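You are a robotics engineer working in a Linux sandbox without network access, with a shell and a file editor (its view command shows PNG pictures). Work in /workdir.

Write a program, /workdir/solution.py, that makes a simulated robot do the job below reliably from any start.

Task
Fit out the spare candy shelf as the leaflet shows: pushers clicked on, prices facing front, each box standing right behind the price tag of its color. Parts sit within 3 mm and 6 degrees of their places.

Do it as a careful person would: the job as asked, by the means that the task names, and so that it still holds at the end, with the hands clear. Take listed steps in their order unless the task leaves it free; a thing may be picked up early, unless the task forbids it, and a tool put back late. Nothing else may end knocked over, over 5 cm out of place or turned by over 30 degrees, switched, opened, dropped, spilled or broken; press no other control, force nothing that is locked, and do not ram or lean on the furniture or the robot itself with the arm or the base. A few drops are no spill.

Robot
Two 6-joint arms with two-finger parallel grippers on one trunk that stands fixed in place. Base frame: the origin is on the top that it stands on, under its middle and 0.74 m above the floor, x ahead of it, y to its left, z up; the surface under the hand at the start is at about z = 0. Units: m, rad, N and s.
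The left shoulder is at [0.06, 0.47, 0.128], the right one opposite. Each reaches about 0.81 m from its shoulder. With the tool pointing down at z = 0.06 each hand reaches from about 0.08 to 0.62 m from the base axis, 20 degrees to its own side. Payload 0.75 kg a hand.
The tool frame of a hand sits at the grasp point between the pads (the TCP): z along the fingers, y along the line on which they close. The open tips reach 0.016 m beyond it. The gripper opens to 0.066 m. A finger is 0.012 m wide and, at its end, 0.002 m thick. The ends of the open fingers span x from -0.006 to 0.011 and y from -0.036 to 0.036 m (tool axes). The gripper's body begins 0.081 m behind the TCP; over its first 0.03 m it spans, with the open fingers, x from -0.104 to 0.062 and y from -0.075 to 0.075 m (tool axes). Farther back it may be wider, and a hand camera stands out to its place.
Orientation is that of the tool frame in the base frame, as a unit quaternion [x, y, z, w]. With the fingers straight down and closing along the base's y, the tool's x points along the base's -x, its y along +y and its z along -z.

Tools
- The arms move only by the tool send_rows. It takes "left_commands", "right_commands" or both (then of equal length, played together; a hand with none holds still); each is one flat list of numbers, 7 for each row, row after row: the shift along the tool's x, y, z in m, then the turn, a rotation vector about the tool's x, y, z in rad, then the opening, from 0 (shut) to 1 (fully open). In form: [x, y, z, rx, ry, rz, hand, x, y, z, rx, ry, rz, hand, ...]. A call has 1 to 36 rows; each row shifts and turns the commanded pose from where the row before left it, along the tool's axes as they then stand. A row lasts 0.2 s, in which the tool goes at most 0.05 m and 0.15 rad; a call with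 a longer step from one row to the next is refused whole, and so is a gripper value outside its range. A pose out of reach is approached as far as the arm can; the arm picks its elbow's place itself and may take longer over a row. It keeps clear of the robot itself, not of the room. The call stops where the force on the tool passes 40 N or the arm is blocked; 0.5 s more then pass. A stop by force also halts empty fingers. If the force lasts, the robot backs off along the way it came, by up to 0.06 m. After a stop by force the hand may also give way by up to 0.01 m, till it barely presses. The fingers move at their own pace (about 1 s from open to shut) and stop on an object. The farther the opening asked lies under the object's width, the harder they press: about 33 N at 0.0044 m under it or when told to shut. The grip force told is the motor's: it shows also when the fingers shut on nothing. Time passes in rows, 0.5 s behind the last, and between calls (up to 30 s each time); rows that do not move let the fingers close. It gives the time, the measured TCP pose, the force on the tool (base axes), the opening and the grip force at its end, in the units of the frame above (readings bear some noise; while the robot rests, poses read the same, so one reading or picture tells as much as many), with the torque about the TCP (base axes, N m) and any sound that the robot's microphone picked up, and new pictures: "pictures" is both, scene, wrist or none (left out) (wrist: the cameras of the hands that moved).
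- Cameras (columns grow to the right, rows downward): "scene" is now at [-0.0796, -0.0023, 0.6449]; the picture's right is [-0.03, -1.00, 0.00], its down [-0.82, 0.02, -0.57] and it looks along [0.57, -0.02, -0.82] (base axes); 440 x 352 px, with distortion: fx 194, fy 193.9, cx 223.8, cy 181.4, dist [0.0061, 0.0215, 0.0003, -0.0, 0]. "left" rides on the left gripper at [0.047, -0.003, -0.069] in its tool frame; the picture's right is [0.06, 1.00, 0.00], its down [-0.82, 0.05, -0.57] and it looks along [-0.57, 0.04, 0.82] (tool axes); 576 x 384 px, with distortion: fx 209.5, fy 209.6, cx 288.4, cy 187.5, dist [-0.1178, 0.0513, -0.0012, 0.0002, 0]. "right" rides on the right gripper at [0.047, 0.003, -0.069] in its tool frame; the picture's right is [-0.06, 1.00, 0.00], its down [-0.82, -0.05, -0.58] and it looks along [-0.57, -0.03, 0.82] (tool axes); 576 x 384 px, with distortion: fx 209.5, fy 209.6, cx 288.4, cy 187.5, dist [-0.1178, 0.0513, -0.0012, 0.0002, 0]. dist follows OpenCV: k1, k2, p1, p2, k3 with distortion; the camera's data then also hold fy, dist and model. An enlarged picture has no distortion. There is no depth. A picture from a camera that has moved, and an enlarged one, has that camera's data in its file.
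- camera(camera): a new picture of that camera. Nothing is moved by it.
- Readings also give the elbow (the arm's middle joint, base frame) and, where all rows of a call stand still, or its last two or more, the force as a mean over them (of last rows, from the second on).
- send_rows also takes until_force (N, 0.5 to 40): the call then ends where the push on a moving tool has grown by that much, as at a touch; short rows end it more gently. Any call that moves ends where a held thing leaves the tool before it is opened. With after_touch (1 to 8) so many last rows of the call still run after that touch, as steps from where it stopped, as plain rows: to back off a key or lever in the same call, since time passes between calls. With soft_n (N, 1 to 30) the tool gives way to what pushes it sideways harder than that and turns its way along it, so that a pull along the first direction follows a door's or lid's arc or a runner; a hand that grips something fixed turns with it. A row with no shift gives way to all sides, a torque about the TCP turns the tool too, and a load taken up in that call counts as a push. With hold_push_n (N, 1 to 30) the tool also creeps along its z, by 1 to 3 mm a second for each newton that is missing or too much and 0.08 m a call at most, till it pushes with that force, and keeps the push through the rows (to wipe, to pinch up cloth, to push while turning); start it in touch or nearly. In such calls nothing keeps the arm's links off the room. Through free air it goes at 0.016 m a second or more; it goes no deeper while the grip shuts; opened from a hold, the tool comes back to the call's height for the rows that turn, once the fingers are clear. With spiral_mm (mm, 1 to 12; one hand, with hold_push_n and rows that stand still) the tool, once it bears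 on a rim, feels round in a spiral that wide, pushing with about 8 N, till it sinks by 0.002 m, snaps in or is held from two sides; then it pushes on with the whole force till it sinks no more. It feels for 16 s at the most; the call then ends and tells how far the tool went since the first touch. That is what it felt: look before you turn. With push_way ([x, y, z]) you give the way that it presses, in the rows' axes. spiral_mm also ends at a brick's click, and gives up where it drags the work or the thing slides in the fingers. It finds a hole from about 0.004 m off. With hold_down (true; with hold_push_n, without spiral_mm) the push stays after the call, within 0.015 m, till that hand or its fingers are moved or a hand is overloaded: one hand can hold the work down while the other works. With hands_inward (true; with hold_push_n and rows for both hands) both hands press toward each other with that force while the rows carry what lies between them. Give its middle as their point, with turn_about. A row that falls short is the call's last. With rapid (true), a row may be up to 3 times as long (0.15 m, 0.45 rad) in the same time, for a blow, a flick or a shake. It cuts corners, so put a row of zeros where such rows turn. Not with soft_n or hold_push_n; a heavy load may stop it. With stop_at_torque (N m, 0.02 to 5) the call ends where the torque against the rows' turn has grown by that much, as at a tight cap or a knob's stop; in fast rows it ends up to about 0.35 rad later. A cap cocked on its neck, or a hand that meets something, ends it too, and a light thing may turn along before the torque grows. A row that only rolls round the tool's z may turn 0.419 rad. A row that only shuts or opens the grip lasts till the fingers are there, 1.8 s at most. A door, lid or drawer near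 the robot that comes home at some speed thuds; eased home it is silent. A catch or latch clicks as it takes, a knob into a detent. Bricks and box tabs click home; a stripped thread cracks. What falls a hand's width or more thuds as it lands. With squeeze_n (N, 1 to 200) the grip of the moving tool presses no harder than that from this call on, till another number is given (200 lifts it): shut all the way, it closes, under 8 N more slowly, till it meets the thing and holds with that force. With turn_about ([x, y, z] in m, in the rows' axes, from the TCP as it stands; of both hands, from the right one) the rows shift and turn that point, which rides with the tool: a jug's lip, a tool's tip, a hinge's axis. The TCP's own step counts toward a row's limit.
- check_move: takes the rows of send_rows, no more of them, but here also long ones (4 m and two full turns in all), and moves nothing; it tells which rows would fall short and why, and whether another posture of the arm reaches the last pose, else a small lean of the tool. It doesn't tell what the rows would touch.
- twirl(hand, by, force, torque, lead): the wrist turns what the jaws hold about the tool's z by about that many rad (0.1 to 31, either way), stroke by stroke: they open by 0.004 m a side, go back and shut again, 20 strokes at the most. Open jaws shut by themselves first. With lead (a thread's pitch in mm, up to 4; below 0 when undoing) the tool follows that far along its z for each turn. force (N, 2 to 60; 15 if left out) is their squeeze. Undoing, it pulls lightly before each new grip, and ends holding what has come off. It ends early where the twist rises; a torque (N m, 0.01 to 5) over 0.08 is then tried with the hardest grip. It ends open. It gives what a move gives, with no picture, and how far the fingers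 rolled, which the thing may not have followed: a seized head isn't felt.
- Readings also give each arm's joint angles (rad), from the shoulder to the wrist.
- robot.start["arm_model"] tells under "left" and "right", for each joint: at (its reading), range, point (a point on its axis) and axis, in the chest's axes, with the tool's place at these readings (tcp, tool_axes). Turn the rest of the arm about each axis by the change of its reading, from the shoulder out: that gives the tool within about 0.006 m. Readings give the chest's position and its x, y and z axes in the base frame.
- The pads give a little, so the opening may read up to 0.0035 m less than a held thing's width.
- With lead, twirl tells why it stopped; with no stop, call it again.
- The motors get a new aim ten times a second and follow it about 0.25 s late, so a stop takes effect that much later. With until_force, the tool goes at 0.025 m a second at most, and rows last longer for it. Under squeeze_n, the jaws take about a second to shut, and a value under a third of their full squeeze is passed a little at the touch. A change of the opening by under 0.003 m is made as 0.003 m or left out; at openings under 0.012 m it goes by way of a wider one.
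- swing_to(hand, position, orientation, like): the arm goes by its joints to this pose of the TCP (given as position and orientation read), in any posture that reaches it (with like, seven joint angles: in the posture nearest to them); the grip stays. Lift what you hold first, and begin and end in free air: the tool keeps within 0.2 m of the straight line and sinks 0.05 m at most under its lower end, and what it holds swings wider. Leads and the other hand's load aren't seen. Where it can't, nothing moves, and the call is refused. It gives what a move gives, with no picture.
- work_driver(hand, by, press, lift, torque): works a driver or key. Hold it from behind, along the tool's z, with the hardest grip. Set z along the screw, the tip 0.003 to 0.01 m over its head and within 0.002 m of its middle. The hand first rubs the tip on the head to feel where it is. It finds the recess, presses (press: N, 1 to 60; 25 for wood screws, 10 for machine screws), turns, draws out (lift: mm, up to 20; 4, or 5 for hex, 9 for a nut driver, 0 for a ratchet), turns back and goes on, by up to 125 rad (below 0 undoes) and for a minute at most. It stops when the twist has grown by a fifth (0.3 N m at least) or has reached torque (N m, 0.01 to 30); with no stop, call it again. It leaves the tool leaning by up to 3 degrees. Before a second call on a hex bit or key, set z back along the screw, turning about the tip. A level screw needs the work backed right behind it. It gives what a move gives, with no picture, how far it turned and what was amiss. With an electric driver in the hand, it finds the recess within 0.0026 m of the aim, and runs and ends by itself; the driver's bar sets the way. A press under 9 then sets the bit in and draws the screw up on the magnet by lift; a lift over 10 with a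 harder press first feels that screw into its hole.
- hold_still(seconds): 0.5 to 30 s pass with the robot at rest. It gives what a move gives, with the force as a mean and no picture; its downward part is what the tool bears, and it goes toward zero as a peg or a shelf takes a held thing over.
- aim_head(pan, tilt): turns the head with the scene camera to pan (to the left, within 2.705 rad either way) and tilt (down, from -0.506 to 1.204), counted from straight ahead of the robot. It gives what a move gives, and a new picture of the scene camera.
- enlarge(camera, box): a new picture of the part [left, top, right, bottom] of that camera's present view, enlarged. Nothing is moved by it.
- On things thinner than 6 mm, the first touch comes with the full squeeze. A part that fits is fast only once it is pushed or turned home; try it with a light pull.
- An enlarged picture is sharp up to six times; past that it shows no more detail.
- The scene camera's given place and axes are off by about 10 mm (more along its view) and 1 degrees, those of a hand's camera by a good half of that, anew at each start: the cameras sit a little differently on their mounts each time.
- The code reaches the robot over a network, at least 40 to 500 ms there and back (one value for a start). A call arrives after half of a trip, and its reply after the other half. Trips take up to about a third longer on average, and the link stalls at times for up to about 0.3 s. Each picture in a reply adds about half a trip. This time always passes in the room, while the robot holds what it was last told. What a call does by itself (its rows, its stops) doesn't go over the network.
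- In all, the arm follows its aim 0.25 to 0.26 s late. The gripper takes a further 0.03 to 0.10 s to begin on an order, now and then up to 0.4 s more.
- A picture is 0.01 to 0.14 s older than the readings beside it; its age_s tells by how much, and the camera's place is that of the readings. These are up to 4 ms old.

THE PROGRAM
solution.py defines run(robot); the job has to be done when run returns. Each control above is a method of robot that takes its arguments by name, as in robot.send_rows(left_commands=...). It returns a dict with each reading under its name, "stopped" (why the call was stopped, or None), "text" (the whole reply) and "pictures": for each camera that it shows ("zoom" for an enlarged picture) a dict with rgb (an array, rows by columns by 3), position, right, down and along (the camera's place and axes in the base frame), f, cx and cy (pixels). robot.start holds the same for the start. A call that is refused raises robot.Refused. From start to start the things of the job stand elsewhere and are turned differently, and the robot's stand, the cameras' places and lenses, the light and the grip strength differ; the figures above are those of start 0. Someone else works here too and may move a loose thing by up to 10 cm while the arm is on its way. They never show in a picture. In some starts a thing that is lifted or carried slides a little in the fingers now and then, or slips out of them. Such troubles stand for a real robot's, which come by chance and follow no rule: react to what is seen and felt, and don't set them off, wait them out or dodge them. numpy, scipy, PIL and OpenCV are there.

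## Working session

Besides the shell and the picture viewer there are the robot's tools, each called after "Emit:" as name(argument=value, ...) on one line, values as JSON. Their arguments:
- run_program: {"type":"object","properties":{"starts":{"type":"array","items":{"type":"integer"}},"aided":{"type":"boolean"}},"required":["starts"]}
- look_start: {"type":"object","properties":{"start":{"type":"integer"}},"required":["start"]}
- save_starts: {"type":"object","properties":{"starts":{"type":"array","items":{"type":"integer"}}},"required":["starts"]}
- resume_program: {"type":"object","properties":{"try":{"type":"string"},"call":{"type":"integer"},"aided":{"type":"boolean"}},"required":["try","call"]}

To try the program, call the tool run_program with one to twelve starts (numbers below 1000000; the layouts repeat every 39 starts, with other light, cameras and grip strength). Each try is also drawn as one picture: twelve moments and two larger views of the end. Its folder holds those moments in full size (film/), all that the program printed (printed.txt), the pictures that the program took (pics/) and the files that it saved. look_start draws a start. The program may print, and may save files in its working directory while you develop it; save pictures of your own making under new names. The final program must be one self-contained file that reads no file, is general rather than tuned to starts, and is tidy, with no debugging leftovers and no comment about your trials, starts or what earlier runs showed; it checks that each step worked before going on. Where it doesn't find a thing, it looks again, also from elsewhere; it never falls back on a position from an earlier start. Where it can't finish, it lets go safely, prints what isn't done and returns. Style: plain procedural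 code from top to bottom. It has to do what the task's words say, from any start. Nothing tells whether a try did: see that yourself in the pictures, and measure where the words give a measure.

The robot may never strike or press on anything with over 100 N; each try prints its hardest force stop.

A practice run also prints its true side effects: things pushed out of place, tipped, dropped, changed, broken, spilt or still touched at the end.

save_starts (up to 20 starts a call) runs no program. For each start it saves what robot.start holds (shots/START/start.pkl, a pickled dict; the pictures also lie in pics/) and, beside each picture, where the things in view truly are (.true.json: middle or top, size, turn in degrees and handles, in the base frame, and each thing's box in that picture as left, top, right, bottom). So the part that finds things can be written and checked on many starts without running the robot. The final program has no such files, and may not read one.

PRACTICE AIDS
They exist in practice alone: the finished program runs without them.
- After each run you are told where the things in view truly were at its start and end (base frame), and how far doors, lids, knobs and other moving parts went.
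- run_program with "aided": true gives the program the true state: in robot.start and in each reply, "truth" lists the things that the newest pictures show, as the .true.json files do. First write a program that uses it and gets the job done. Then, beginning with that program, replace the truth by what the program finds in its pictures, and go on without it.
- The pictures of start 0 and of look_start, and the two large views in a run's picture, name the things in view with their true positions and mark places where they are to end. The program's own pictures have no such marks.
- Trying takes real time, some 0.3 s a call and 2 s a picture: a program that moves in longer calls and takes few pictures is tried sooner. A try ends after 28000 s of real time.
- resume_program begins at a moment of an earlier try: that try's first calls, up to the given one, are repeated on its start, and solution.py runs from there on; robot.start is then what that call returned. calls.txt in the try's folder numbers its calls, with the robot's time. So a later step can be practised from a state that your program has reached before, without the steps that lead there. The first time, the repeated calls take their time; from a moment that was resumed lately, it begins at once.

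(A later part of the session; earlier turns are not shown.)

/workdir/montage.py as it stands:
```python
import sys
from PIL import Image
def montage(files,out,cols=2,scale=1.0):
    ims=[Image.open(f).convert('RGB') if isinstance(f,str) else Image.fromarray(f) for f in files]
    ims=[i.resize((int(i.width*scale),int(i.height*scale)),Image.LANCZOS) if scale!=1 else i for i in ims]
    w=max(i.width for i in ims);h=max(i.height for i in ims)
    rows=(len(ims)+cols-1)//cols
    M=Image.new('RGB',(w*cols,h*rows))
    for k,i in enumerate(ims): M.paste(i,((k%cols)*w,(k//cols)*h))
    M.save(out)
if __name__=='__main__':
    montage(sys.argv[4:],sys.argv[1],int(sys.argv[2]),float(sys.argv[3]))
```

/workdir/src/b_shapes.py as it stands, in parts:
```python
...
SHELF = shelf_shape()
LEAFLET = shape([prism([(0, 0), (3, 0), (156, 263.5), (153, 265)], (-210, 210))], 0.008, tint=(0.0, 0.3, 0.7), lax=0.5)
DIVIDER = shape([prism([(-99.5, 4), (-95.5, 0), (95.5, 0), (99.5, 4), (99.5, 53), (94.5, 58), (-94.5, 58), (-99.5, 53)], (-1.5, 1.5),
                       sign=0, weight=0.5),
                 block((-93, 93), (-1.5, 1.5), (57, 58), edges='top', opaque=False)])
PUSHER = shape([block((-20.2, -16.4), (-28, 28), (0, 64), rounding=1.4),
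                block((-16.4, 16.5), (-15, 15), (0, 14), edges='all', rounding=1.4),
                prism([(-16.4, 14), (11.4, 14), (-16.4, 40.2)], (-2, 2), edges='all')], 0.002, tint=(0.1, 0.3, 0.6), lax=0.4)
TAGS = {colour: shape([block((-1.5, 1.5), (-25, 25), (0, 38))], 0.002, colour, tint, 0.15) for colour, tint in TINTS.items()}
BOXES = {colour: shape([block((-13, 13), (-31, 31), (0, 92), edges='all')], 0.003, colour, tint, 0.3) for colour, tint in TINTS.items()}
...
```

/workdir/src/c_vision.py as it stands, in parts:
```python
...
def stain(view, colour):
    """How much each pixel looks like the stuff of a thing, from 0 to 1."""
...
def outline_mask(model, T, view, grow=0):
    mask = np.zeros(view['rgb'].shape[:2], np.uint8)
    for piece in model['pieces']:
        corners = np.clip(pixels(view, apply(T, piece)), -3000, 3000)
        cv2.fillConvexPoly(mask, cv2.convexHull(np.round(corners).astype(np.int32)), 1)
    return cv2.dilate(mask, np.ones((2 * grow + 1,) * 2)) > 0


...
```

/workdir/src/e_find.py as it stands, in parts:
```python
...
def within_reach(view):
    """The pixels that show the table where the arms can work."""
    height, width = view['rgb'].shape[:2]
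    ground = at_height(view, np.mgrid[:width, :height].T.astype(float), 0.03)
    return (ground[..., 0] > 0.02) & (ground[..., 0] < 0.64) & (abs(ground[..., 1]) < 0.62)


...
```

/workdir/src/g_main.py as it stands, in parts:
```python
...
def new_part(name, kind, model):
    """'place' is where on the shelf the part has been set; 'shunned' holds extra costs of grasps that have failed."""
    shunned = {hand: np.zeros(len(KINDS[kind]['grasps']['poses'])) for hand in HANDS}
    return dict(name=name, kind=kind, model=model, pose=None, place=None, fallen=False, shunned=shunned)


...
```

```bash
cd /workdir && cat src/e_find.py
```

```text
# ---------------------------------------------------------------- looking

CLEAR_RAY = unit(np.array([0, -0.37, 1]))
GROUNDED = spread([15, 15, 1], [0.7, 0.7, 10])
SLIDING = spread([8, 8, 0.02], [0.01, 0.01, 3])


def camera_pose(world, camera):
    return world['scene'] if camera == 'scene' else tool_pose(world['arms'][camera]) @ camera_mount(world['arms'][camera])


def all_balls(world):
    return np.concatenate([robot_balls(arm) for arm in world['arms'].values()])


def enlarged(world, camera, box):
    picture = world['robot'].enlarge(camera=camera, box=[float(edge) for edge in box])['pictures']['zoom']
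    return make_view(picture, camera_pose(world, camera), all_balls(world))


def look(world, camera, points, margin=0.012):
    """An enlarged view of the room round these points."""
    lens = world['robot'].start['pictures'][camera]
    size = np.array(lens['rgb'].shape[1::-1])
    local = apply(inv(camera_pose(world, camera)), points)
    local[:, 2] = np.maximum(local[:, 2], 0.03)
    flat = np.clip(local[:, :2] / local[:, 2:], -1.3, 1.3)
    square = (flat ** 2).sum(1, keepdims=True)
    uv = flat * (1 + lens['dist'][0] * square + lens['dist'][1] * square ** 2) * lens['f'] + [lens['cx'], lens['cy']]
    rim = margin * lens['f'] / np.median(local[:, 2])
    low, high = np.clip(uv.min(0) - rim, 0, size), np.clip(uv.max(0) + rim, 0, size)
    half = size / 2 * np.clip(((high - low) / size).max(), 1 / 6, 0.85)
    middle = np.clip((low + high) / 2, half, size - half)
    return enlarged(world, camera, [*(middle - half), *(middle + half)])


def table_view(world):
    """The whole table from the head, joined from enlarged pictures."""
    lens = world['robot'].start['pictures']['scene']
    width, height = lens['rgb'].shape[1::-1]
    corner = np.array([0.03 * width, 0.15 * height])
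    picture = dict(rgb=np.zeros((int(1.9 * height), int(2.8 * width), 3), np.float32), f=3 * lens['f'],
                   cx=3 * (lens['cx'] - corner[0]), cy=3 * (lens['cy'] - corner[1]))
    view = make_view(picture, world['scene'], all_balls(world))
    for place in itertools.product(range(3), range(2)):
        low = corner + np.array(place) * [width, height] * 0.305
        tile = enlarged(world, 'scene', [*low, *(low + np.array([width, height]) / 3)])
        scale = view['f'] / tile['f']
        cv2.warpAffine(tile['rgb'][3:-3, 3:-3], np.c_[np.eye(2) * scale, view['centre'] - scale * (tile['centre'] - 3)],
                       view['rgb'].shape[1::-1], view['rgb'], cv2.INTER_LINEAR, cv2.BORDER_TRANSPARENT)
    return view


def within_reach(view):
    """The pixels that show the table where the arms can work."""
    height, width = view['rgb'].shape[:2]
    ground = at_height(view, np.mgrid[:width, :height].T.astype(float), 0.03)
    return (ground[..., 0] > 0.02) & (ground[..., 0] < 0.64) & (abs(ground[..., 1]) < 0.62)


def level(T):
    return shift(*T[:2, 3]) @ turn(2, np.arctan2(T[1, 0], T[0, 0]))


def find_shelf(world, view, tolerances):
    """The shelf's pose as the head sees it, or None."""
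    patch = cv2.morphologyEx(((stain(view, 'grey') > 0.5) & within_reach(view)).astype(np.uint8), cv2.MORPH_CLOSE, np.ones((9, 9)))
    depth = cv2.distanceTransform(np.pad(patch, 1), cv2.DIST_L2, 3)[1:-1, 1:-1]
    others = obstacles(world)[len(SHELF['planes']):]
    for _ in range(5):
        row, column = np.unravel_index(depth.argmax(), depth.shape)
        cv2.circle(depth, (int(column), int(row)), 45, 0, -1)
        spot = at_height(view, np.array([column, row], float), 0.01)
        poses = shift(*spot[:2]) @ turn(2, np.arange(-60, 61, 3) * DEG)
        guesses = search(SHELF, poses, view, np.log(blurred(view, 1)[..., 0] + 20), others, 0.06, 0.004, 4)
        fits = [fit(SHELF, T, [view], others, belief(T, T, tolerances), (8, 6, 4, 3, 2, 1.5)) for T in guesses]
        T, share, _ = max(fits, key=lambda result: result[1], default=(None, 0, None))
        if share > 0.4:
            close = look(world, 'scene', apply(T, SHELF['corners']))
            T, share, _ = fit(SHELF, T, [close], others, belief(T, T, tolerances))
            if share > 0.5:
                return T
    return None


def follow_shelf(world):
    """Looks where the shelf stands now. What has been set into it goes along."""
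    shelf, others = world['shelf'], obstacles(world)[len(SHELF['planes']):]
    view = look(world, 'scene', apply(shelf, SHELF['corners']), 0.03)
    fits = [fit(SHELF, shelf, [view], others, belief(shelf, shelf, SLIDING), (2, 1.2, 0.8, 0.6))]
    if fits[0][1] < 0.6:
        guesses = search(SHELF, shelf @ turn(2, np.arange(-8, 9, 1) * DEG), view, np.log(blurred(view, 1)[..., 0] + 20), others, 0.024, 0.002, 4)
        fits += [fit(SHELF, T, [view], others, belief(T, T, SLIDING), (3, 2, 1.2, 0.8, 0.6)) for T in guesses]
    T, share, _ = max(fits, key=lambda result: result[1])
    note('    shelf %.2f' % share, st(inv(shelf) @ T)[[0, 1, 5]])  #dbg
    if share < 0.4:
        T = find_shelf(world, table_view(world), SLIDING)
    if T is None:
        raise RuntimeError('the shelf is not to be seen')
    world['shelf'] = level(T)
    for part in world['parts']:
        if part['place']:
            part['pose'] = world['shelf'] @ inv(shelf) @ part['pose']


def find_leaflet(world, view):
    others = obstacles(world)
    guesses = []
    for x, y in itertools.product((0.4, 0.5, 0.6), np.arange(-0.4, 0.41, 0.1)):
        poses = shift(x, y) @ turn(2, np.arange(-30, 31, 3) * DEG)
        guesses += search(LEAFLET, poses, view, stain(view, 'white'), others, 0.055, 0.005, 1)
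    fits = [fit(LEAFLET, T, [view], others, belief(T, T, spread([30, 30, 1], [0.2, 0.5, 6])), (12, 8, 5, 3, 2))[0] for T in guesses]
    return max(fits, key=lambda T: likeness(LEAFLET, T, [view], others))


def read_leaflet(world):
    """The colours from left to right in the leaflet's picture of the finished shelf from above, or None."""
    panel = np.array([[(0.58 * z, y, z) for y in np.arange(-0.04, -0.205, -0.001)] for z in np.arange(0.005, 0.08, 0.001)])
    panel = apply(world['leaflet'], panel.reshape(-1, 3))
    view = look(world, 'scene', panel)
    uv = pixels(view, panel).reshape(75, -1, 2)
    amounts = {colour: (sample(stain(view, colour), uv) > 0.6).sum(0) for colour in TINTS}
    if min(amount.sum() for amount in amounts.values()) < 60:
        return None
    return sorted(amounts, key=lambda colour: np.convolve(amounts[colour], np.ones(20), 'same').argmax())


def find_part(world, part, views, rests):
    """Looks for a loose part wherever the views show something that no known thing explains."""
    model, others = part['model'], obstacles(world, part)
    guesses = []
    for view in views:
        free = within_reach(view) & ~outline_mask(LEAFLET, world['leaflet'], view, 2) & ~outline_mask(SHELF, world['shelf'], view, 2)
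        for other in world['parts']:
            if other is not part and other['pose'] is not None:
                free &= ~outline_mask(other['model'], part_pose(world, other), view, 2)
        guesses += line_guesses(model, rests, view, free) if model is DIVIDER else blob_guesses(model, rests, view, free, others)
    for score, T in best_poses(model, guesses, views, others, GROUNDED):
        if score > 0.45 and plane_distance(others, apply(T, model['points'])).min() > -0.003:
            return T
    return None


def survey(world, view):
    """Follows the loose parts that are still about where they were, and seeks the rest."""
    loose = [part for part in world['parts'] if not part['place'] and not holder(world, part)]
    for part in loose:
        if part['pose'] is not None:
            found = best_poses(part['model'], [part['pose']], [view], obstacles(world, part), GROUNDED)
            part['pose'] = found[0][1] if found and found[0][0] > 0.45 else None
    for part in sorted(loose, key=lambda part: -norm(part['model']['middle'])):
        rests = part['model']['rests']
        for choice in [rests] if part['fallen'] else [rests[:2 if part['kind'] == 'pusher' else 1], rests]:
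            if part['pose'] is None:
                part['pose'] = find_part(world, part, [view], choice)


# ---------------------------------------------------------------- learning where the hands truly are

ERROR_SIZES = np.r_[spread([20, 20, 4], [0.3, 0.3, 1.5]), np.array([0.7, 0.4, 0.4, 2.5, 1.5, 2.5]) * DEG, spread([3, 3, 8], 0.5)]
SHELF_SIGHTS = [(0, 15, 0, 0.3), (-25, 30, -80, 0.27), (-20, 45, -150, 0.25), (0, 45, -40, 0.32), (25, 25, 60, 0.24),
                (-30, 35, 130, 0.26), (-50, 30, 30, 0.24), (0, 10, 0, 0.22)]


def sighting(arm, target, bearing, lean, roll, distance):
    """Joint angles at which the hand's camera sees the target past the fingers. Angles are in degrees."""
    way = target - SHOULDER[arm['hand']]
    mirror = SIDE[arm['hand']] * DEG
    R = turn(2, np.arctan2(way[1], way[0]) + bearing * mirror) @ turn(1, -lean * DEG) @ DOWN @ turn(2, roll * mirror)
    return joints_for(arm, shift(*target) @ R @ shift(*-apply(arm['mount'], [CLEAR_RAY * distance])[0]))


def calibrate(world, arm, first):
    """Looks at the shelf from several sides and fits the arm's errors to where it shows. True if that worked."""
    shelf, others = world['shelf'], obstacles(world)[len(SHELF['planes']):]
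    sights = []

    def misfit(errors):
        trial = dict(arm, errors=errors)
        return np.concatenate([weight @ to_step(inv(tool_pose(trial, q) @ camera_mount(trial) @ seen) @ shelf)
                               for q, seen, weight in sights] + [errors / ERROR_SIZES])

    arm['errors'] = np.r_[world['arms'][OTHER[arm['hand']]]['errors'][:2], np.zeros(16)]
    for sight in SHELF_SIGHTS[first:] + SHELF_SIGHTS[:first]:
        q = sighting(arm, shelf[:3, 3], *sight)
        if joint_room(q) < 0 or clearance(world, arm, q[None], False)[0] < 0.03:
            continue
        travel(world, arm, q)
        view = enlarged(world, arm['hand'], [110, 0, 466, 200] if sights else [60, 0, 516, 280])
        guesses = search(SHELF, shelf @ turn(2, np.arange(-8, 9, 2) * DEG), view, np.log(blurred(view, 1)[..., 0] + 20), others,
                         0.03 if sights else 0.06, 0.004, 3)
        guesses += [T @ shift(x * MM, y * MM) for T in guesses[:1] for x, y in ((-8, 0), (8, 0), (0, LANES[0]), (0, LANES[2]))]
        fits = [fit(SHELF, T, [view], others, belief(T, T, spread(20, 5)), (10, 8, 6, 4, 3, 2)) for T in guesses or [shelf]]
        T = max(fits, key=lambda result: result[1])[0]
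        T, share, information = fit(SHELF, T, [view], others, belief(T, T, spread(20, 5)), (2, 1.5, 1, 0.6))
        note('   sight %.2f' % share, st(inv(shelf) @ T))  #dbg
        if share > 0.5:
            weight = np.linalg.cholesky(inv(inv(information) + np.diag(spread(0.1, 0.04) ** 2))).T
            sights.append((arm['q'], inv(view['T']) @ T, weight))
            arm['errors'] = least_squares(misfit, arm['errors'], x_scale=ERROR_SIZES, method='lm').x
    travel(world, arm, PARKED)
    note('calibrated', len(sights), np.sqrt(np.mean(misfit(arm['errors']) ** 2)), arm['errors'][:3] * 1000, CLOCK[0])  #dbg
    return len(sights) >= 4 and np.sqrt(np.mean(misfit(arm['errors']) ** 2)) < 2.5 and abs(arm['errors'][1]) < 0.052
```

```bash
cd /workdir && cat src/f_skills.py
```

```text
# ---------------------------------------------------------------- ways to hold the parts (millimetres)

STAND_OFF = 0.06
LIFT = 0.07
PADS = np.array([0.002, 0, TIP / 2])


def pinches(closing, width, outward, tips, leans=range(-60, 61, 15), cost=0.0):
    """Grasps that close along one axis, with the fingertips at one of these places, coming from outward or leaning."""
    grasps = []
    for tip, lean, flip in itertools.product(tips, leans, (1, -1)):
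        inward = -Rotation.from_rotvec(closing * lean * DEG).apply(outward)
        pose = frame(np.c_[np.cross(flip * closing, inward), flip * closing, inward], np.array(tip) * MM) @ shift(-0.002, 0, -TIP)
        grasps.append((pose, width * MM, cost + abs(lean) / 120))
    return grasps


def grasp_table(model, grasps, least_gap=0.001):
    poses, widths, costs = map(np.array, zip(*grasps))
    openings = np.minimum(widths + 0.012, OPENING)
    balls = moved(poses, np.array([hand_balls(opening) for opening in openings]))
    keep = (plane_distance(model['planes'], balls[..., :3]) - balls[..., 3]).min(1) > least_gap
    costs = costs + norm(apply(poses, [PADS])[:, 0] - model['middle'], axis=1) / 0.04
    return dict(poses=poses[keep], widths=widths[keep], openings=openings[keep], balls=balls[keep], costs=costs[keep])


def both(grasps_on):
    return grasps_on(1) + grasps_on(-1)


DIVIDER_GRASPS = grasp_table(DIVIDER, pinches(Y, 3, Z, [(x, 0, 37) for x in (-50, -25, 0, 25, 50)])
                             + pinches(Y, 3, -Z, [(x, 0, 21) for x in (-35, 0, 35)])
                             + both(lambda s: pinches(Z, 58, s * Y, [(x, -s * 0.8, 29) for x in (-20, 0, 20)], [0], 2)))
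PUSHER_GRASPS = grasp_table(PUSHER, pinches(X, 3.8, Z, [(-18.3, y, 45) for y in (-12, 0, 12)])
                            + both(lambda s: pinches(X, 3.8, s * Y, [(-18.3, s * 11, z) for z in (28, 48)]))
                            + pinches(Y, 30, X, [(-4, 0, 7)], range(-45, 46, 15), 0.5) + pinches(Y, 30, -Z, [(0, 0, 13)], cost=1)
                            + pinches(Y, 56, -X, [(-8, 0, 30)], cost=2))
TAG_GRASPS = grasp_table(TAGS['red'], pinches(X, 3, Z, [(0, y, z) for y in (-17, -9, 0, 9, 17) for z in (22, 26)], range(-56, 57, 8))
                         + pinches(X, 3, -Z, [(0, 0, 15)]) + both(lambda s: pinches(X, 3, s * Y, [(0, s * 9, 19)]))
                         + both(lambda s: pinches(Y, 50, s * X, [(-s * 0.8, 0, z) for z in (12, 19, 26)], [0], 2))
                         + both(lambda s: pinches(Z, 38, s * X, [(-s * 0.8, y, 19) for y in (-12, 0, 12)], [0], 2)))
BOX_GRASPS = grasp_table(BOXES['red'], pinches(X, 26, Z, [(0, y, z) for y in (-12, 0, 12) for z in (66, 72)])
                         + pinches(X, 26, -Z, [(0, 0, 24)]) + both(lambda s: pinches(X, 26, s * Y, [(0, s * 6, z) for z in (26, 66)]))
                         + both(lambda s: pinches(Y, 62, s * X, [(-s * 7, 0, z) for z in (34, 46, 58)], (-30, 0, 30), 3)))

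# For each kind: the heights over the shelf's foot at which it is carried in, meets its rim and rests, and the push that seats it.
# Its way in lists, for some heights, how far back it keeps, how far its front is tipped down and which point of it is steered.
KINDS = {
    'divider': dict(grasps=DIVIDER_GRASPS, turns=(0, np.pi), squeeze=200, entry=0.09, rim=0.0415, seat=0.005, push=8,
                    way=[(5, 0, 0, 0), (13.3, 0.6, 5, 0), (24.7, 1.5, 12, 0), (35, 0.3, 12, 0), (38, -0.1, 12, -96), (42, -0.6, 12, -96)],
                    tolerances=spread([0.6, 0.3, 1], [0.8, 0.8, 0.4])),
    'pusher': dict(grasps=PUSHER_GRASPS, turns=(0,), squeeze=200, entry=0.074, rim=0.016, seat=0.009, push=4.5,
                   way=[(9, 0, 0, 0)], tolerances=spread([0.3, 0.3, 1], [0.7, 0.7, 0.8])),
    'tag': dict(grasps=TAG_GRASPS, turns=(0,), squeeze=200, entry=0.05, rim=0.02, seat=0.008, push=6,
                way=[(8, 0, 0, 0)], tolerances=spread([0.3, 0.35, 1], [0.7, 1.0, 0.5])),
    'box': dict(grasps=BOX_GRASPS, turns=(0, np.pi), squeeze=9, entry=0.072, rim=0.0218, seat=0.005, push=4.5,
                way=[(12, 0, 0, 0), (20, 2, 0, 0)], tolerances=spread([0.6, 0.8, 1.2], [0.8, 0.8, 0.8])),
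}


# ---------------------------------------------------------------- choosing the grasps

def awkwardness(q):
    return 0.25 / np.maximum(joint_room(q) + 0.1, 0.01)


def grasp_costs(world, arm, part, grasps, T, lift):
    """How awkward each grasp is with the part at the pose T; infinite where the hand can't come, go or lift."""
    tools = T @ grasps['poses']
    q = joints_for(arm, np.array([tools, tools @ shift(z=-STAND_OFF / 2), tools @ shift(z=-STAND_OFF), shift(z=lift) @ tools]))
    costs = np.full(len(tools), np.inf)
    planes, ground = obstacles(world, part), apply(T, part['model']['corners'])[:, 2].min()
    for i in np.flatnonzero((joint_room(q).min(0) > 0.03) & (abs(q - q[0]).max((0, 2)) < 0.9)):
        balls = robot_balls(arm, q[:, i], grasps['openings'][i])
        gap = min(gap_to(planes, balls[:, :FINGER_BALLS], min(ground, TRAY_FLOOR) - 0.002).min(),
                  gap_to(planes, balls[:, FINGER_BALLS:], RIM).min() - 0.004, gap_to_robot(world, arm, balls, False).min() - 0.01)
        if gap > 0.001:
            costs[i] = grasps['costs'][i] + awkwardness(q[:, i]).max() + 0.003 / gap
    return costs


def on_way_in(kind, z):
    """The part's pose over its place when it is at the height z, and the point of it that is steered there."""
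    heights, *columns = np.transpose(kind['way'])
    back, tip, steered = (np.interp(z / MM, heights, column) for column in columns)
    return shift(back * MM, 0, z) @ turn(1, -tip * DEG), shift(steered * MM)


def seat_pose(world, part, place):
    return world['shelf'] @ shift(*place, KINDS[part['kind']]['seat'])


def placing_costs(world, arm, part, grasps, place):
    """The cost of each grasp at the place, for each way round that the part fits there."""
    kind = KINDS[part['kind']]
    middle = shift(z=part['model']['middle'][2])
    T = seat_pose(world, part, place) @ middle @ frame(on_way_in(kind, kind['rim'])[0][:3, :3]) @ inv(middle)
    return np.array([grasp_costs(world, arm, part, grasps, T @ turn(2, angle), kind['entry'] - kind['seat']) for angle in kind['turns']])


def present_grasp(arm):
    return grasp_table(arm['part']['model'], [(inv(arm['grip']), arm['held'], 0)], -1)


def sharing_costs(grasps, others):
    """For each two grasps, how awkward it is for both hands to hold the part at once."""
    if 'sharing' not in grasps:
        balls = others['balls'].astype(np.float32)
        gaps = np.array([ball_gap(balls, one) for one in grasps['balls'].astype(np.float32)])
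        grasps['sharing'] = np.where(gaps > 0.004, 4 + 0.02 / np.maximum(gaps, 0.004), np.inf)
    return grasps['sharing']


MEETINGS = np.array([frame(R, place) for R in Rotation.random(900, 0).as_matrix()
                     for place in ((0.22, 0, 0.2), (0.3, 0, 0.2), (0.28, 0.08, 0.22), (0.28, -0.08, 0.22))])


def meeting(world, part, giver, held, taken):
    """Joint angles at which the giver offers the part, held by the tool pose held, for the other hand's grasp taken."""
    taker, grasps = world['arms'][OTHER[giver['hand']]], KINDS[part['kind']]['grasps']
    poses = MEETINGS @ shift(*-part['model']['middle'])
    tools = poses @ held, poses @ grasps['poses'][taken]
    q = np.array([joints_for(arm, np.array([T, T @ shift(z=-STAND_OFF)])) for arm, T in zip((giver, taker), tools)])
    costs = awkwardness(q).max(1).sum(0) + sum(T[:, 2, 2] for T in tools) + 0.15 * abs(q[:, 0, :, 3]).sum(0)
    costs[(joint_room(q).min((0, 1)) < 0.15) | (abs(q[:, 0] - q[:, 1]).max((0, 2)) > 0.9)] = np.inf
    planes = obstacles(world, part)
    for i in np.argsort(costs)[:min(40, np.isfinite(costs).sum())]:
        mine, theirs = robot_balls(giver, q[0, :, i], 0.03), robot_balls(taker, q[1, :, i], 0.03)
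        if (min(gap_to(planes, mine, RIM).min(), gap_to(planes, theirs, RIM).min(), gap_to_robot(world, giver, mine, False).min(),
                gap_to_robot(world, taker, theirs, False).min()) > 0.025
                and ball_gap(mine[:, FINGER_BALLS:], theirs[0, FINGER_BALLS:]).min() > 0.015):
            return q[0, 0, i]
    return None


def plan(world, part, place):
    """The cheapest chain of (hand, grasp) that takes the part from where it is to its place, with its cost."""
    arms, grasps, giver = world['arms'], KINDS[part['kind']]['grasps'], holder(world, part)
    last = {hand: placing_costs(world, arm, part, grasps, place).min(0) for hand, arm in arms.items()}
    if giver:
        opening, first = present_grasp(giver), {giver['hand']: np.zeros(1)}
        direct = {giver['hand']: placing_costs(world, giver, part, opening, place).min(0)}
    else:
        opening, first = grasps, {hand: grasp_costs(world, arm, part, grasps, part['pose'], LIFT) + part['shunned'][hand]
                                  for hand, arm in arms.items()}
        direct = {hand: first[hand] + last[hand] for hand in HANDS}
    chains = [(costs.min(), [(hand, costs.argmin())]) for hand, costs in direct.items()]
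    for hand in first if min(chains)[0] > 9 else ():
        other = OTHER[hand]
        once = first[hand][:, None] + sharing_costs(opening, grasps)
        onward = sharing_costs(grasps, grasps) + last[hand] + grasps['costs'][:, None] + 1
        for ends, tail in ((last[other], False), (onward.min(1), True)):
            total = once + ends
            for i, j in zip(*np.unravel_index(np.argsort(total, None)[:40], total.shape)):
                chains.append((total[i, j], [(hand, i), (other, j)] + [(hand, onward[j].argmin())] * tail))
    for cost, chain in sorted(chains, key=lambda item: item[0]):
        if cost < np.inf and all(meeting(world, part, arms[hand], table['poses'][i], j) is not None
                                 for table, (hand, i), (_, j) in zip((opening, grasps), chain, chain[1:])):
            return cost, chain
    return np.inf, []


# ---------------------------------------------------------------- taking a part

IN_THE_HAND = spread([5, 1.2, 5], [1, 8, 1])


def rise(world, arm, height):
    """Goes straight up, as far as the arm reaches."""
    path = straight(arm, tool_pose(arm), shift(z=height) @ tool_pose(arm))
    count = np.cumprod(joint_room(path) > min(0, joint_room(path[0]) - 0.05)).sum()
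    if count > 1:
        drive(world, arm, path[:count], 0.5)


def let_go(world, arm):
    """Opens the fingers a little and draws them back."""
    part = arm['part']
    if part:
        part['pose'], arm['part'] = part_pose(world, part), None
    set_grip(world, arm, min(arm['width'] + 0.013, OPENING))
    slide(world, arm, tool_pose(arm) @ shift(z=-STAND_OFF))


def see_grip(world, arm, views):
    """Measures how the part sits in the hand, where it may have slid. True if it was seen."""
    model, others, tool = arm['part']['model'], obstacles(world, arm['part']), tool_pose(arm)
    expected = tool @ arm['grip']
    prior = belief(expected, tool, IN_THE_HAND)
    slid = [shift(x, 0, z) @ turn(1, angle) for x, z, angle in itertools.product((-0.008, 0, 0.008), (0, 0.008), (-0.2, 0, 0.2))]
    best = 0, expected
    for slide_by in [np.eye(4)] + slid:
        T = fit(model, expected, views, others, prior, (5, 3, 2, 1.2, 0.8, 0.6), tool @ slide_by @ arm['grip'])[0]
        best = max(best, (likeness(model, T, views, others), T), key=lambda result: result[0])
        if best[0] > 0.6:
            break
    dbg(world, 'grip', arm['part'], best[1], views, f"like {best[0]:.2f} moved {st(inv(tool) @ best[1] @ inv(arm['grip']))}")  #dbg
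    if best[0] > 0.25:
        arm['grip'] = inv(tool) @ best[1]
    return best[0] > 0.25


def close_on(world, arm, part, index):
    """Steers the open fingers round a part by the hand's camera and shuts them. Gives the part's pose."""
    kind, model = KINDS[part['kind']], part['model']
    grasp, width = kind['grasps']['poses'][index], kind['grasps']['widths'][index]
    pose, others = part_pose(world, part), obstacles(world, part)
    for back in (0.03, 0):
        views = [look(world, arm['hand'], apply(pose, model['corners']))]
        found = best_poses(model, [pose], views, others, spread(3, 2) if holder(world, part) else spread([5, 5, 2], [1, 1, 4]))
        dbg(world, 'take', part, found[0][1] if found else pose, views, f"like {found[0][0]:.2f} moved {st(inv(pose) @ found[0][1])}" if found else 'none')  #dbg
        if not found or found[0][0] < 0.3:
            raise RuntimeError(f"the {part['name']} is not where it was")
        pose = found[0][1]
        goal = pose @ grasp @ shift(z=-back)
        slide(world, arm, goal, 0.3)
        if norm(tool_pose(arm)[:3, 3] - goal[:3, 3]) > 0.008:
            raise RuntimeError(f"something is in the way of the fingers at the {part['name']}")
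        settle(world, arm, np.eye(4), goal, spread([1.5, 0.8, 1.5], [1, 1.5, 0.8]))
    set_grip(world, arm, 0, squeeze_n=kind['squeeze'])
    note('   closed', arm['width'], st(inv(goal) @ tool_pose(arm)))  #dbg
    if abs(arm['width'] - width + 0.001) > 0.0015 + 0.08 * width:
        raise RuntimeError(f"the fingers missed the {part['name']}")
    return pose


def take(world, arm, part, index):
    """Takes a part that stands free or that the other hand offers."""
    grasps, giver = KINDS[part['kind']]['grasps'], holder(world, part)
    grasp = grasps['poses'][index]
    stand_off = part_pose(world, part) @ grasp @ shift(z=-STAND_OFF)
    set_grip(world, arm, grasps['openings'][index])
    travel(world, arm, joints_for(arm, stand_off))
    try:
        pose = close_on(world, arm, part, index)
    except RuntimeError:
        part['shunned'][arm['hand']][index] += 1.5
        set_grip(world, arm, grasps['openings'][index])
        slide(world, arm, stand_off)
        raise
    grip = from_step(to_step(inv(tool_pose(arm)) @ pose @ grasp) * [1, 0, 1, 0, 1, 0]) @ inv(grasp)
    arm.update(part=part, grip=grip, held=arm['width'])
    if giver:
        giver['part'] = None
        let_go(world, giver)
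    else:
        rise(world, arm, LIFT)
    see_grip(world, arm, [look(world, arm['hand'], apply(part_pose(world, part), part['model']['corners']))])


# ---------------------------------------------------------------- setting a part into the shelf

SIGHT_TURNS = np.array([turn(2, bearing) @ turn(1, np.pi / 2 + pitch) @ turn(2, roll) @ shift(z=-distance)
                        for bearing, pitch, roll, distance in itertools.product(np.arange(0, 360, 15) * DEG, np.array([25, 40, 55]) * DEG,
                                                                                np.arange(0, 360, 45) * DEG, (0.2, 0.27))])


def watch(world, arm, points, busy):
    """Takes the hand's camera to where it sees these points from another side than the head, clear of the busy balls."""
    middle = points.mean(0)
    aside = frame(Rotation.align_vectors([Z], [CLEAR_RAY])[0].as_matrix())
    cameras = shift(*middle) @ SIGHT_TURNS @ aside
    q = joints_for(arm, cameras @ inv(camera_mount(arm)))
    i = np.flatnonzero(joint_room(q) > 0.1)
    planes, balls = obstacles(world, world['arms'][OTHER[arm['hand']]]['part']), robot_balls(arm, q[i], OPENING)
    i = i[(gap_to(planes, balls, RIM) > 0.03) & (gap_to_robot(world, arm, balls, False) > 0.03) & (ball_gap(balls[:, ::2], busy[::2]) > 0.04)]
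    scores = []
    for eye in cameras[i, :3, 3]:
        seen = ~behind_pieces(planes, eye, points, 0, 0.001) & ~behind_balls(busy, eye, points)
        apart = norm(np.cross(unit(eye - middle), unit(world['scene'][:3, 3] - middle)))
        scores.append(seen.mean() * (0.3 + apart) - 0.8 * norm(eye - middle))
    if scores:
        set_grip(world, arm, OPENING)
        travel(world, arm, q[i[np.argmax(scores - 0.03 * norm(q[i] - arm['q'], axis=1))]])


def shelf_views(world, points):
    """Views of these points from the head and the hands, each placed exactly by the shelf that it shows."""
    shelf, others = world['shelf'], obstacles(world)[len(SHELF['planes']):]
    prior = belief(shelf, shift(*points.mean(0)), spread(2, 0.4))
    views = []
    for camera in ['scene'] + [hand for hand, arm in world['arms'].items() if norm(arm['q'] - PARKED) > 0.2]:
        view = look(world, camera, points, 0.035)
        T, share, _ = fit(SHELF, shelf, [view], others, prior, (3, 2, 1.2, 0.8, 0.6))
        note('    view', camera, '%.2f' % share, st(inv(shift(*points.mean(0))) @ T @ inv(shelf) @ shift(*points.mean(0))))  #dbg
        if share > 0.25:
            view['T'] = shelf @ inv(T) @ view['T']
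            views.append(view)
    return views


def height(arm):
    return (tool_pose(arm) @ arm['grip'])[2, 3]


def lower(world, arm, kind, site):
    """Lowers the held part in small steps along its way in, until something bears it.

    Where the way levels out, the part swings between the pads, as its front end already stands on the floor.
    """
    forces, limit, steepest = [], 4.5, on_way_in(kind, kind['rim'])[0][2, 0]
    while len(forces) < 3 or (forces[-1] < max(forces[:2]) + limit and len(forces) < 45 and height(arm) > kind['seat'] - 0.006):
        pose, steered = on_way_in(kind, height(arm) - 0.0022)
        pads = shift(*apply(inv(arm['grip']), [PADS])[0])
        swing = np.clip((tool_pose(arm) @ arm['grip'])[2, 0] - pose[2, 0], 0, steepest - pose[2, 0])
        arm['grip'] = arm['grip'] @ pads @ turn(1, swing) @ inv(pads)
        reply = glide(world, arm, arm['grip'] @ steered, site @ pose @ steered, kind['tolerances'] * [1, 1, 0.7, 2, 2, 2])
        forces.append(reply[arm['hand'] + '_mean force'][2])
        limit = kind['push'] if height(arm) < 0.65 * kind['seat'] + 0.35 * kind['rim'] else 4.5
        note('     lower', st(inv(site @ pose @ steered) @ tool_pose(arm) @ arm['grip'] @ steered)[[0, 1, 3, 4, 5]], 'z %.1f' % (1000 * height(arm)), np.array(reply[arm['hand'] + '_mean force']), extra(reply))  #dbg


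def press_home(world, arm):
    """Pushes harder and harder from the fingertips toward the stud, until the pusher snaps on."""
    for newtons in (10, 15, 20, 25, 29, 33, 36):
        if 'snap' in world['heard']:
            return
        stud = (arm['grip'] @ shift(z=0.004))[:3, 3]
        torques = jacobian(arm['hand'], arm['q'], shift(*stud))[:3].T @ (newtons * unit(stud - PADS))
        reply = command(world, arm, np.array([arm['q'] + torques / STIFFNESS] * 4))
        note('     press', newtons, st(inv(world['shelf']) @ tool_pose(arm) @ arm['grip']), reply[arm['hand'] + '_mean force'], extra(reply))  #dbg


def sits(world, part, place, T):
    """Is the part at its place when it has the pose T?"""
    middle = shift(*part['model']['middle'])
    misses = [to_step(inv(seat_pose(world, part, place) @ turn(2, angle) @ middle) @ T @ middle) for angle in KINDS[part['kind']]['turns']]
    return any(norm(miss[:3]) < 0.0024 and norm(miss[3:]) < 3 * DEG for miss in misses)


def measure(world, arm, place):
    """Sees where the shelf stands and how the part sits in the hand."""
    part = arm['part']
    follow_shelf(world)
    corners = part['model']['corners']
    return see_grip(world, arm, shelf_views(world, np.r_[apply(part_pose(world, part), corners), apply(seat_pose(world, part, place), corners)]))


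def hover(world, arm, place):
    """Takes the held part up to where it is carried in, and from there lines it up just over its rim."""
    kind, site = KINDS[arm['part']['kind']], world['shelf'] @ shift(*place)
    if height(arm) < kind['entry'] - 0.01:
        rise(world, arm, kind['entry'] - height(arm))
    slide(world, arm, site @ on_way_in(kind, kind['entry'] - 0.004)[0] @ inv(arm['grip']), 0.3)
    pose, steered = on_way_in(kind, kind['rim'] + 0.009)
    line_up(world, arm, arm['grip'] @ steered, site @ pose @ steered, kind['tolerances'] * [3, 3, 2, 1, 1, 1], -0.012 * Z)
    measure(world, arm, place)


FEELERS = np.array([(0, 0), (0, 0), (0.3, 0.3), (-0.3, -0.3), (0, 0), (0.3, -0.5), (-0.3, 0.5), (0, 0),
                    (0, 0), (0.7, 0.2), (-0.7, -0.2), (0, -0.8)]) * MM


def feel_in(world, arm, part, place):
    """Lowers the part till it sits. Where it comes down on a rim, it is lifted a little and tried a hair aside."""
    kind, askew = KINDS[part['kind']], False
    for count, feeler in enumerate(FEELERS):
        if askew or count % 4 == 0:
            hover(world, arm, place)
        site, world['heard'] = world['shelf'] @ shift(*place + feeler), ''
        lower(world, arm, kind, site)
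        if height(arm) < kind['seat'] + 0.004:
            if part['kind'] == 'pusher':
                press_home(world, arm)
            relax(world, arm)
            if 'snap' in world['heard'] if part['kind'] == 'pusher' else measure(world, arm, place) and sits(world, part, place, part_pose(world, part)):
                return
        note('   NOT IN', st(inv(seat_pose(world, part, place)) @ part_pose(world, part)))  #dbg
        lifted = site @ shift(z=0.007) @ on_way_in(kind, height(arm))[0]
        settle(world, arm, arm['grip'], lifted, kind['tolerances'] * [3, 3, 1.5, 2, 2, 2])
        measure(world, arm, place)
        askew = missed(arm, arm['grip'], lifted, kind['tolerances'])[3:].max() > 3.5
    raise RuntimeError(f"the {part['name']} doesn't go in")


def set_in(world, arm, part, place):
    """Carries the held part over its place, sets it in while the other hand watches, and lets go."""
    kind, model = KINDS[part['kind']], part['model']
    arm['grip'] = arm['grip'] @ turn(2, kind['turns'][placing_costs(world, arm, part, present_grasp(arm), place).argmin()])
    entry = world['shelf'] @ shift(*place) @ on_way_in(kind, kind['entry'])[0]
    over, seat = (shift(z=z - kind['entry']) @ entry for z in (kind['rim'] + 0.009, kind['seat']))
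    travel(world, arm, joints_for(arm, entry @ inv(arm['grip'])))
    busy = robot_balls(arm, joints_for(arm, np.array([entry, seat]) @ inv(arm['grip']))).reshape(-1, 4)
    watch(world, world['arms'][OTHER[arm['hand']]], apply(over, model['points'][model['points'][:, 2] < 0.02][::5]), busy)
    measure(world, arm, place)
    world['heard'] = ''
    try:
        feel_in(world, arm, part, place)
    except RuntimeError:
        if part['kind'] != 'pusher' or 'snap' not in world['heard']:
            raise
    arm['part'] = None
    part.update(place=place, pose=seat_pose(world, part, place))
    let_go(world, arm)
    rise(world, arm, 0.04)
    follow_shelf(world)  #dbg
    seat = seat_pose(world, part, place)  #dbg
    views = shelf_views(world, apply(seat, model['corners']))  #dbg
    found = best_poses(model, [seat], views, obstacles(world, part), spread(3, 3))  #dbg
    dbg(world, 'done', part, found[0][1] if found else seat, views, f"like {found[0][0]:.2f} off {st(inv(seat) @ found[0][1])}" if found else 'none')  #dbg
```

```bash
cd /workdir && cat src/g_main.py src/z_debug.py build.py dev/lib.py
```

```text
# ---------------------------------------------------------------- the job

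HEAD_AIMS = ((0, 0.95), (0.15, 0.9), (-0.15, 0.9), (0, 0.8))
TRIES = 10


def new_part(name, kind, model):
    """'place' is where on the shelf the part has been set; 'shunned' holds extra costs of grasps that have failed."""
    shunned = {hand: np.zeros(len(KINDS[kind]['grasps']['poses'])) for hand in HANDS}
    return dict(name=name, kind=kind, model=model, pose=None, place=None, fallen=False, shunned=shunned)


def get_bearings(world):
    """Finds the shelf and reads the leaflet, turning the head if need be. Gives the lanes' colours."""
    for arm in world['arms'].values():
        drive(world, arm, [arm['q'], PARKED])
    for pan, tilt in HEAD_AIMS:
        world.update(scene=camera_place(world['robot'].aim_head(pan=pan, tilt=tilt)['pictures']['scene']), shelf=None, leaflet=None)
        view = table_view(world)
        seen = find_shelf(world, view, spread(15, 2))
        if seen is not None:
            world['shelf'] = level(seen)
            view['T'] = world['scene'] = world['shelf'] @ inv(seen) @ world['scene']
            world['leaflet'] = find_leaflet(world, view)
            colours = read_leaflet(world)
            note(colours, st(inv(world['shelf']) @ world['leaflet']))  #dbg
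            if colours:
                return colours
    raise RuntimeError('the shelf or its leaflet is not to be seen')


def list_steps(world, colours):
    """The leaflet's steps: the parts that will do for each, and its place on the shelf."""
    dividers = [new_part('divider', 'divider', DIVIDER) for _ in GUIDES]
    pushers = [new_part('pusher', 'pusher', PUSHER) for _ in LANES]
    tags = [new_part(f'{colour} price tag', 'tag', TAGS[colour]) for colour in colours]
    boxes = [new_part(f'{colour} box', 'box', BOXES[colour]) for colour in colours]
    world['parts'] = dividers + pushers + tags + boxes
    return ([(dividers, (0, y * MM)) for y in GUIDES] + [(pushers, (STUD_X * MM, y * MM)) for y in LANES]
            + [([tag], (HOLDER_X * MM, y * MM)) for tag, y in zip(tags, LANES)]
            + [([box], (BOX_X * MM, y * MM)) for box, y in zip(boxes, LANES)])


def open_steps(steps):
    return [(candidates, place) for candidates, place in steps if all(part['place'] != place for part in candidates)]


def take_stock(world):
    """With the arms out of the way, checks the parts that have been set in and finds the others."""
    park(world)
    follow_shelf(world)
    view = look(world, 'scene', apply(world['shelf'], SHELF['corners']))
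    for part in world['parts']:
        if part['place'] and part['kind'] != 'pusher':
            found = best_poses(part['model'], [part['pose']], [view], obstacles(world, part), spread([2, 2, 1], 2))
            note('   stock', part['name'], ('%.2f' % found[0][0], st(inv(part['pose']) @ found[0][1])) if found else None)  #dbg
            if not (found and found[0][0] > 0.3 and sits(world, part, part['place'], found[0][1])):
                note('   ASTRAY', part['name'])  #dbg
                dbg(world, 'astray', part, found[0][1] if found else part['pose'], [view], '')  #dbg
    view = table_view(world)
    survey(world, view)
    dbg_survey(world, view)  #dbg


def fit_one(world, candidates, place):
    """Takes the handiest of the candidates to the place."""
    held = [part for part in candidates if holder(world, part)]
    plans = [(*plan(world, part, place), part) for part in held or candidates if part['pose'] is not None and not part['place']]
    if not plans:
        raise RuntimeError(f"the {candidates[0]['name']} is not to be seen")
    cost, chain, part = min(plans, key=lambda item: item[0])
    note('PLAN', part['name'], '%.1f' % cost, [(h, int(i)) for h, i in chain], CLOCK[0])  #dbg
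    if not chain:
        raise RuntimeError(f"no way was found to take the {part['name']} to its place")
    for hand, index in chain[len(held):]:
        giver = holder(world, part)
        if giver:
            q = meeting(world, part, giver, inv(giver['grip']), index)
            if q is None:
                raise RuntimeError(f"no place was found to pass the {part['name']} from hand to hand")
            travel(world, giver, q)
            see_grip(world, giver, [look(world, giver['hand'], apply(part_pose(world, part), part['model']['corners']))])
        take(world, world['arms'][hand], part, index)
    set_in(world, holder(world, part), part, place)


def draw_back(world):
    for arm in world['arms'].values():
        if tool_pose(arm)[2, 3] < 0.14:
            rise(world, arm, 0.15 - tool_pose(arm)[2, 3])


def work(world, steps):
    """Does the first step that is still open, over and over, till none is left or one has been tried too often."""
    tries = {place: 0 for _, place in steps}
    while max(tries.values()) < TRIES:
        try:
            draw_back(world)
            if not any(arm['part'] for arm in world['arms'].values()):
                take_stock(world)
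            if not open_steps(steps):
                return
            fit_one(world, *open_steps(steps)[0])
        except RuntimeError as trouble:
            print('Trying again:', trouble)
            note('TROUBLE', trouble, CLOCK)  #dbg
        tries[(open_steps(steps) or steps)[0][1]] += 1


def run(robot):
    robot = Spy(robot)  #dbg
    world = dict(robot=robot, arms={hand: new_arm(hand, robot.start) for hand in HANDS}, shelf=None, leaflet=None, parts=[], heard='')
    steps = list_steps(world, get_bearings(world))
    survey(world, table_view(world))
    for arm in world['arms'].values():
        if not any(calibrate(world, arm, first) for first in (0, 3, 7)):
            raise RuntimeError(f"the {arm['hand']} hand's camera doesn't find the shelf")
    work(world, steps)


import pickle
from PIL import Image
np.set_printoptions(precision=1, suppress=True, linewidth=200)
CLOCK = [0, 0]
def note(*a):
    with open('log.txt', 'a') as f: print(*a, file=f)
def st(T):
    s = to_step(T); return np.r_[s[:3] * 1000, s[3:] / DEG]
def extra(reply):
    return {k: v for k, v in reply.items() if not (k.startswith(('left_', 'right_', 'chest', 'head', 'left joints', 'right joints')) or k in ('stopped', 'text', 'clock', 'truth', 'pictures'))} or ''
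class Spy:
    def __init__(self, robot): self.robot = robot; self.start = robot.start; self.Refused = robot.Refused
    def __getattr__(self, name):
        def call(**k):
            r = getattr(self.robot, name)(**k); CLOCK[0] = r.get('clock', CLOCK[0]); CLOCK[1] += 1
            if name == 'send_rows' and (r['stopped'] or extra(r)): note('  !! call', CLOCK[1], CLOCK[0], r['stopped'], extra(r))
            return r
        return call
def draw(model, T, view, others=(), img=None):
    if img is None: img = view['rgb'].astype(np.uint8)
    e = seen_edges(model, T, view, others)
    if len(e['uv']) < 2: return img
    off, q = find_edges(model, view, e, 2)
    for uv, o, qq in zip(e['uv'], off, q):
        c = (0, 255, 0) if qq > 0.3 and abs(o) < 1 else (255, 255, 0) if qq > 0.3 else (255, 0, 255)
        cv2.circle(img, tuple(np.round(uv * 16).astype(int).tolist()), 12, c, -1, cv2.LINE_AA, 4)
    return img
def dbg(world, tag, part, T, views, text):
    name = '%04d_%s' % (CLOCK[1], tag)
    note('  ', name, part['name'], text, CLOCK[0])
    if not views: return
    ims = [draw(part['model'], T, v, obstacles(world, part)) for v in views]
    Image.fromarray(np.hstack([np.pad(i, ((0, 384 - len(i)), (0, 0), (0, 0))) if len(i) <= 384 else i for i in ims])).save(name + '.jpg', quality=90)
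    pickle.dump(dict(T=T, kind=part['kind'], colour=part['model']['colour'], shelf=world['shelf'], others=obstacles(world, part), rest=obstacles(world)[len(SHELF['planes']):],
                     arms={h: {k: v for k, v in a.items() if k != 'part'} | dict(holds=a['part'] is part) for h, a in world['arms'].items()},
                     views=[dict(rgb=v['rgb'].astype(np.uint8), f=v['f'], centre=v['centre'], T=v['T'], balls=v['balls']) for v in views]), open(name + '.pkl', 'wb'))
def dbg_survey(world, view):
    img = draw(LEAFLET, world['leaflet'], view)
    for p in world['parts']:
        if p['pose'] is None: note('  MISSING', p['name'])
        else: img = draw(p['model'], part_pose(world, p), view, obstacles(world, p), img)
    Image.fromarray(img).save('%04d_survey.jpg' % CLOCK[1], quality=90)
    pickle.dump(dict(shelf=world['shelf'], leaflet=world['leaflet'], parts=[(p['name'], p['pose'], p['place']) for p in world['parts']],
                     view=dict(rgb=view['rgb'].astype(np.uint8), f=view['f'], centre=view['centre'], T=view['T'], balls=view['balls'])), open('%04d_survey.pkl' % CLOCK[1], 'wb'))
import glob,sys
final='final' in sys.argv
src=''.join(open(f).read() for f in sorted(glob.glob('/workdir/src/[a-%s]_*.py'%('y' if final else 'z'))))
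if final: src=''.join(l for l in src.splitlines(True) if not l.rstrip().endswith('#dbg'))
for f in sys.argv[1:]:
    if f.endswith('.py'): src+='\n\n'+open(f).read()
open('/workdir/solution.py','w').write(src);compile(src,'solution.py','exec');print(len(src.splitlines()),'lines')
import glob as _g
for _f in sorted(_g.glob('/workdir/src/[a-f]_*.py')): exec(compile(open(_f).read(),_f,'exec'))
import pickle,json,time
from montage import montage
np.set_printoptions(precision=2,suppress=True,linewidth=200)
def draw(model,T,view,others=(),img=None,scale=1.5):
    if img is None: img=cv2.resize(view['rgb'].astype(np.uint8),None,fx=scale,fy=scale,interpolation=cv2.INTER_CUBIC)
    e=seen_edges(model,T,view,others)
    if len(e['uv'])<2: return img
    off,q=find_edges(model,view,e,2)
    for uv,o,qq in zip(e['uv'],off,q):
        c=(0,255,0) if qq>0.3 and abs(o)<1 else (255,255,0) if qq>0.3 else (255,0,255)
        cv2.circle(img,tuple(np.round(((uv+0.5)*scale-0.5)*16).astype(int).tolist()),14,c,-1,cv2.LINE_AA,4)
    return img
def st(T): s=to_step(T);return np.r_[s[:3]*1000,s[3:]/DEG]
NOB=np.zeros((0,4))
```

```bash
cd /workdir && cat > dev/t23.py <<'E'
import sys;sys.path.insert(0,'dev')
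from lib import *
exec(''.join(l for l in open('src/g_main.py') if not l.rstrip().endswith('#dbg')))
def note(*a): pass
def load(f):
    d=pickle.load(open(f,'rb'));v=d['view'];v['rgb']=v['rgb'].astype(np.float32);v['blurs']={}
    parts=[]
    for n,p,pl in d['parts']:
        kind=n.split()[-1];model={'divider':DIVIDER,'pusher':PUSHER}.get(kind) or (TAGS if kind=='tag' else BOXES)[n.split()[0]]
        q=new_part(n,kind,model);q.update(pose=p,place=pl);parts.append(q)
    return dict(shelf=d['shelf'],leaflet=d['leaflet'],parts=parts,arms={}),v
if __name__=='__main__':
    ims=[]
    for f in ['45/0291','48/0437','73/0370','60/0287']:
        w,v=load(f'runs/015_start{f}_survey.pkl')
        s=stain(v,'white')
        free = within_reach(v) & ~outline_mask(LEAFLET, w['leaflet'], v, 2) & ~outline_mask(SHELF, w['shelf'], v, 2)
        im=np.hstack([v['rgb'].astype(np.uint8),np.dstack([s*255,s*255*free,s*255*free]).astype(np.uint8)])
        ims.append(cv2.resize(im,None,fx=0.7,fy=0.7,interpolation=cv2.INTER_AREA))
    cv2.imwrite('m1.png',np.vstack(ims)[...,::-1])
E
python3 dev/t23.py
```

```text
Traceback (most recent call last):
  File "/workdir/dev/t23.py", line 3, in <module>
    exec(''.join(l for l in open('src/g_main.py') if not l.rstrip().endswith('#dbg')))
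    ~~~~^^^^^^^^^^^^^^^^^^^^^^^^^^^^^^^^^^^^^^^^^^^^^^^^^^^^^^^^^^^^^^^^^^^^^^^^^^^^^^
  File "<string>", line 58
    view = table_view(world)
IndentationError: expected an indented block after 'if' statement on line 57
```

View /workdir/m1.png

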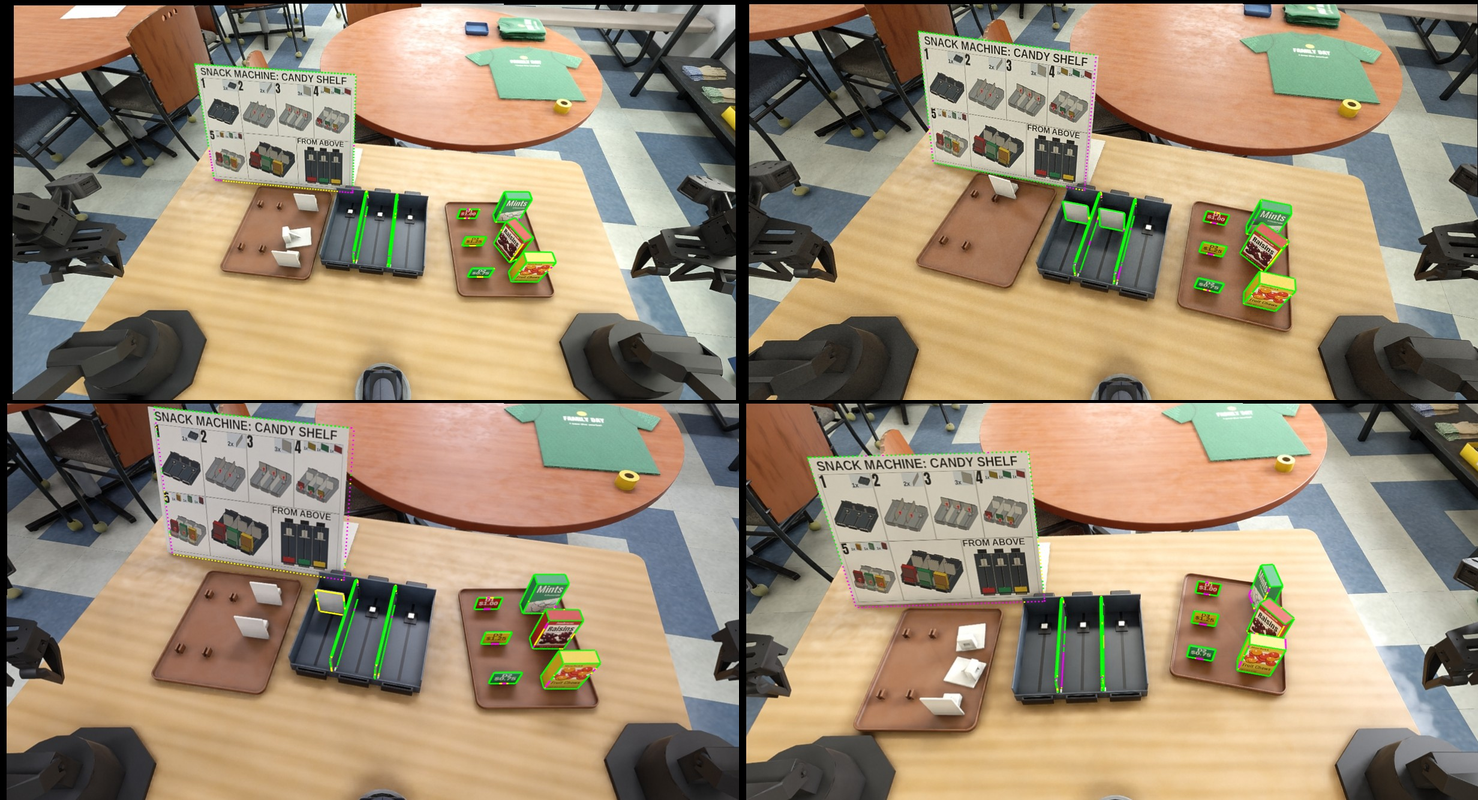

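```bash
cd /workdir && sed -i "s|^exec(''.join.*|exec(open('src/g_main.py').read())|" dev/t23.py && python3 dev/t23.py
```

```text
(no output)
```

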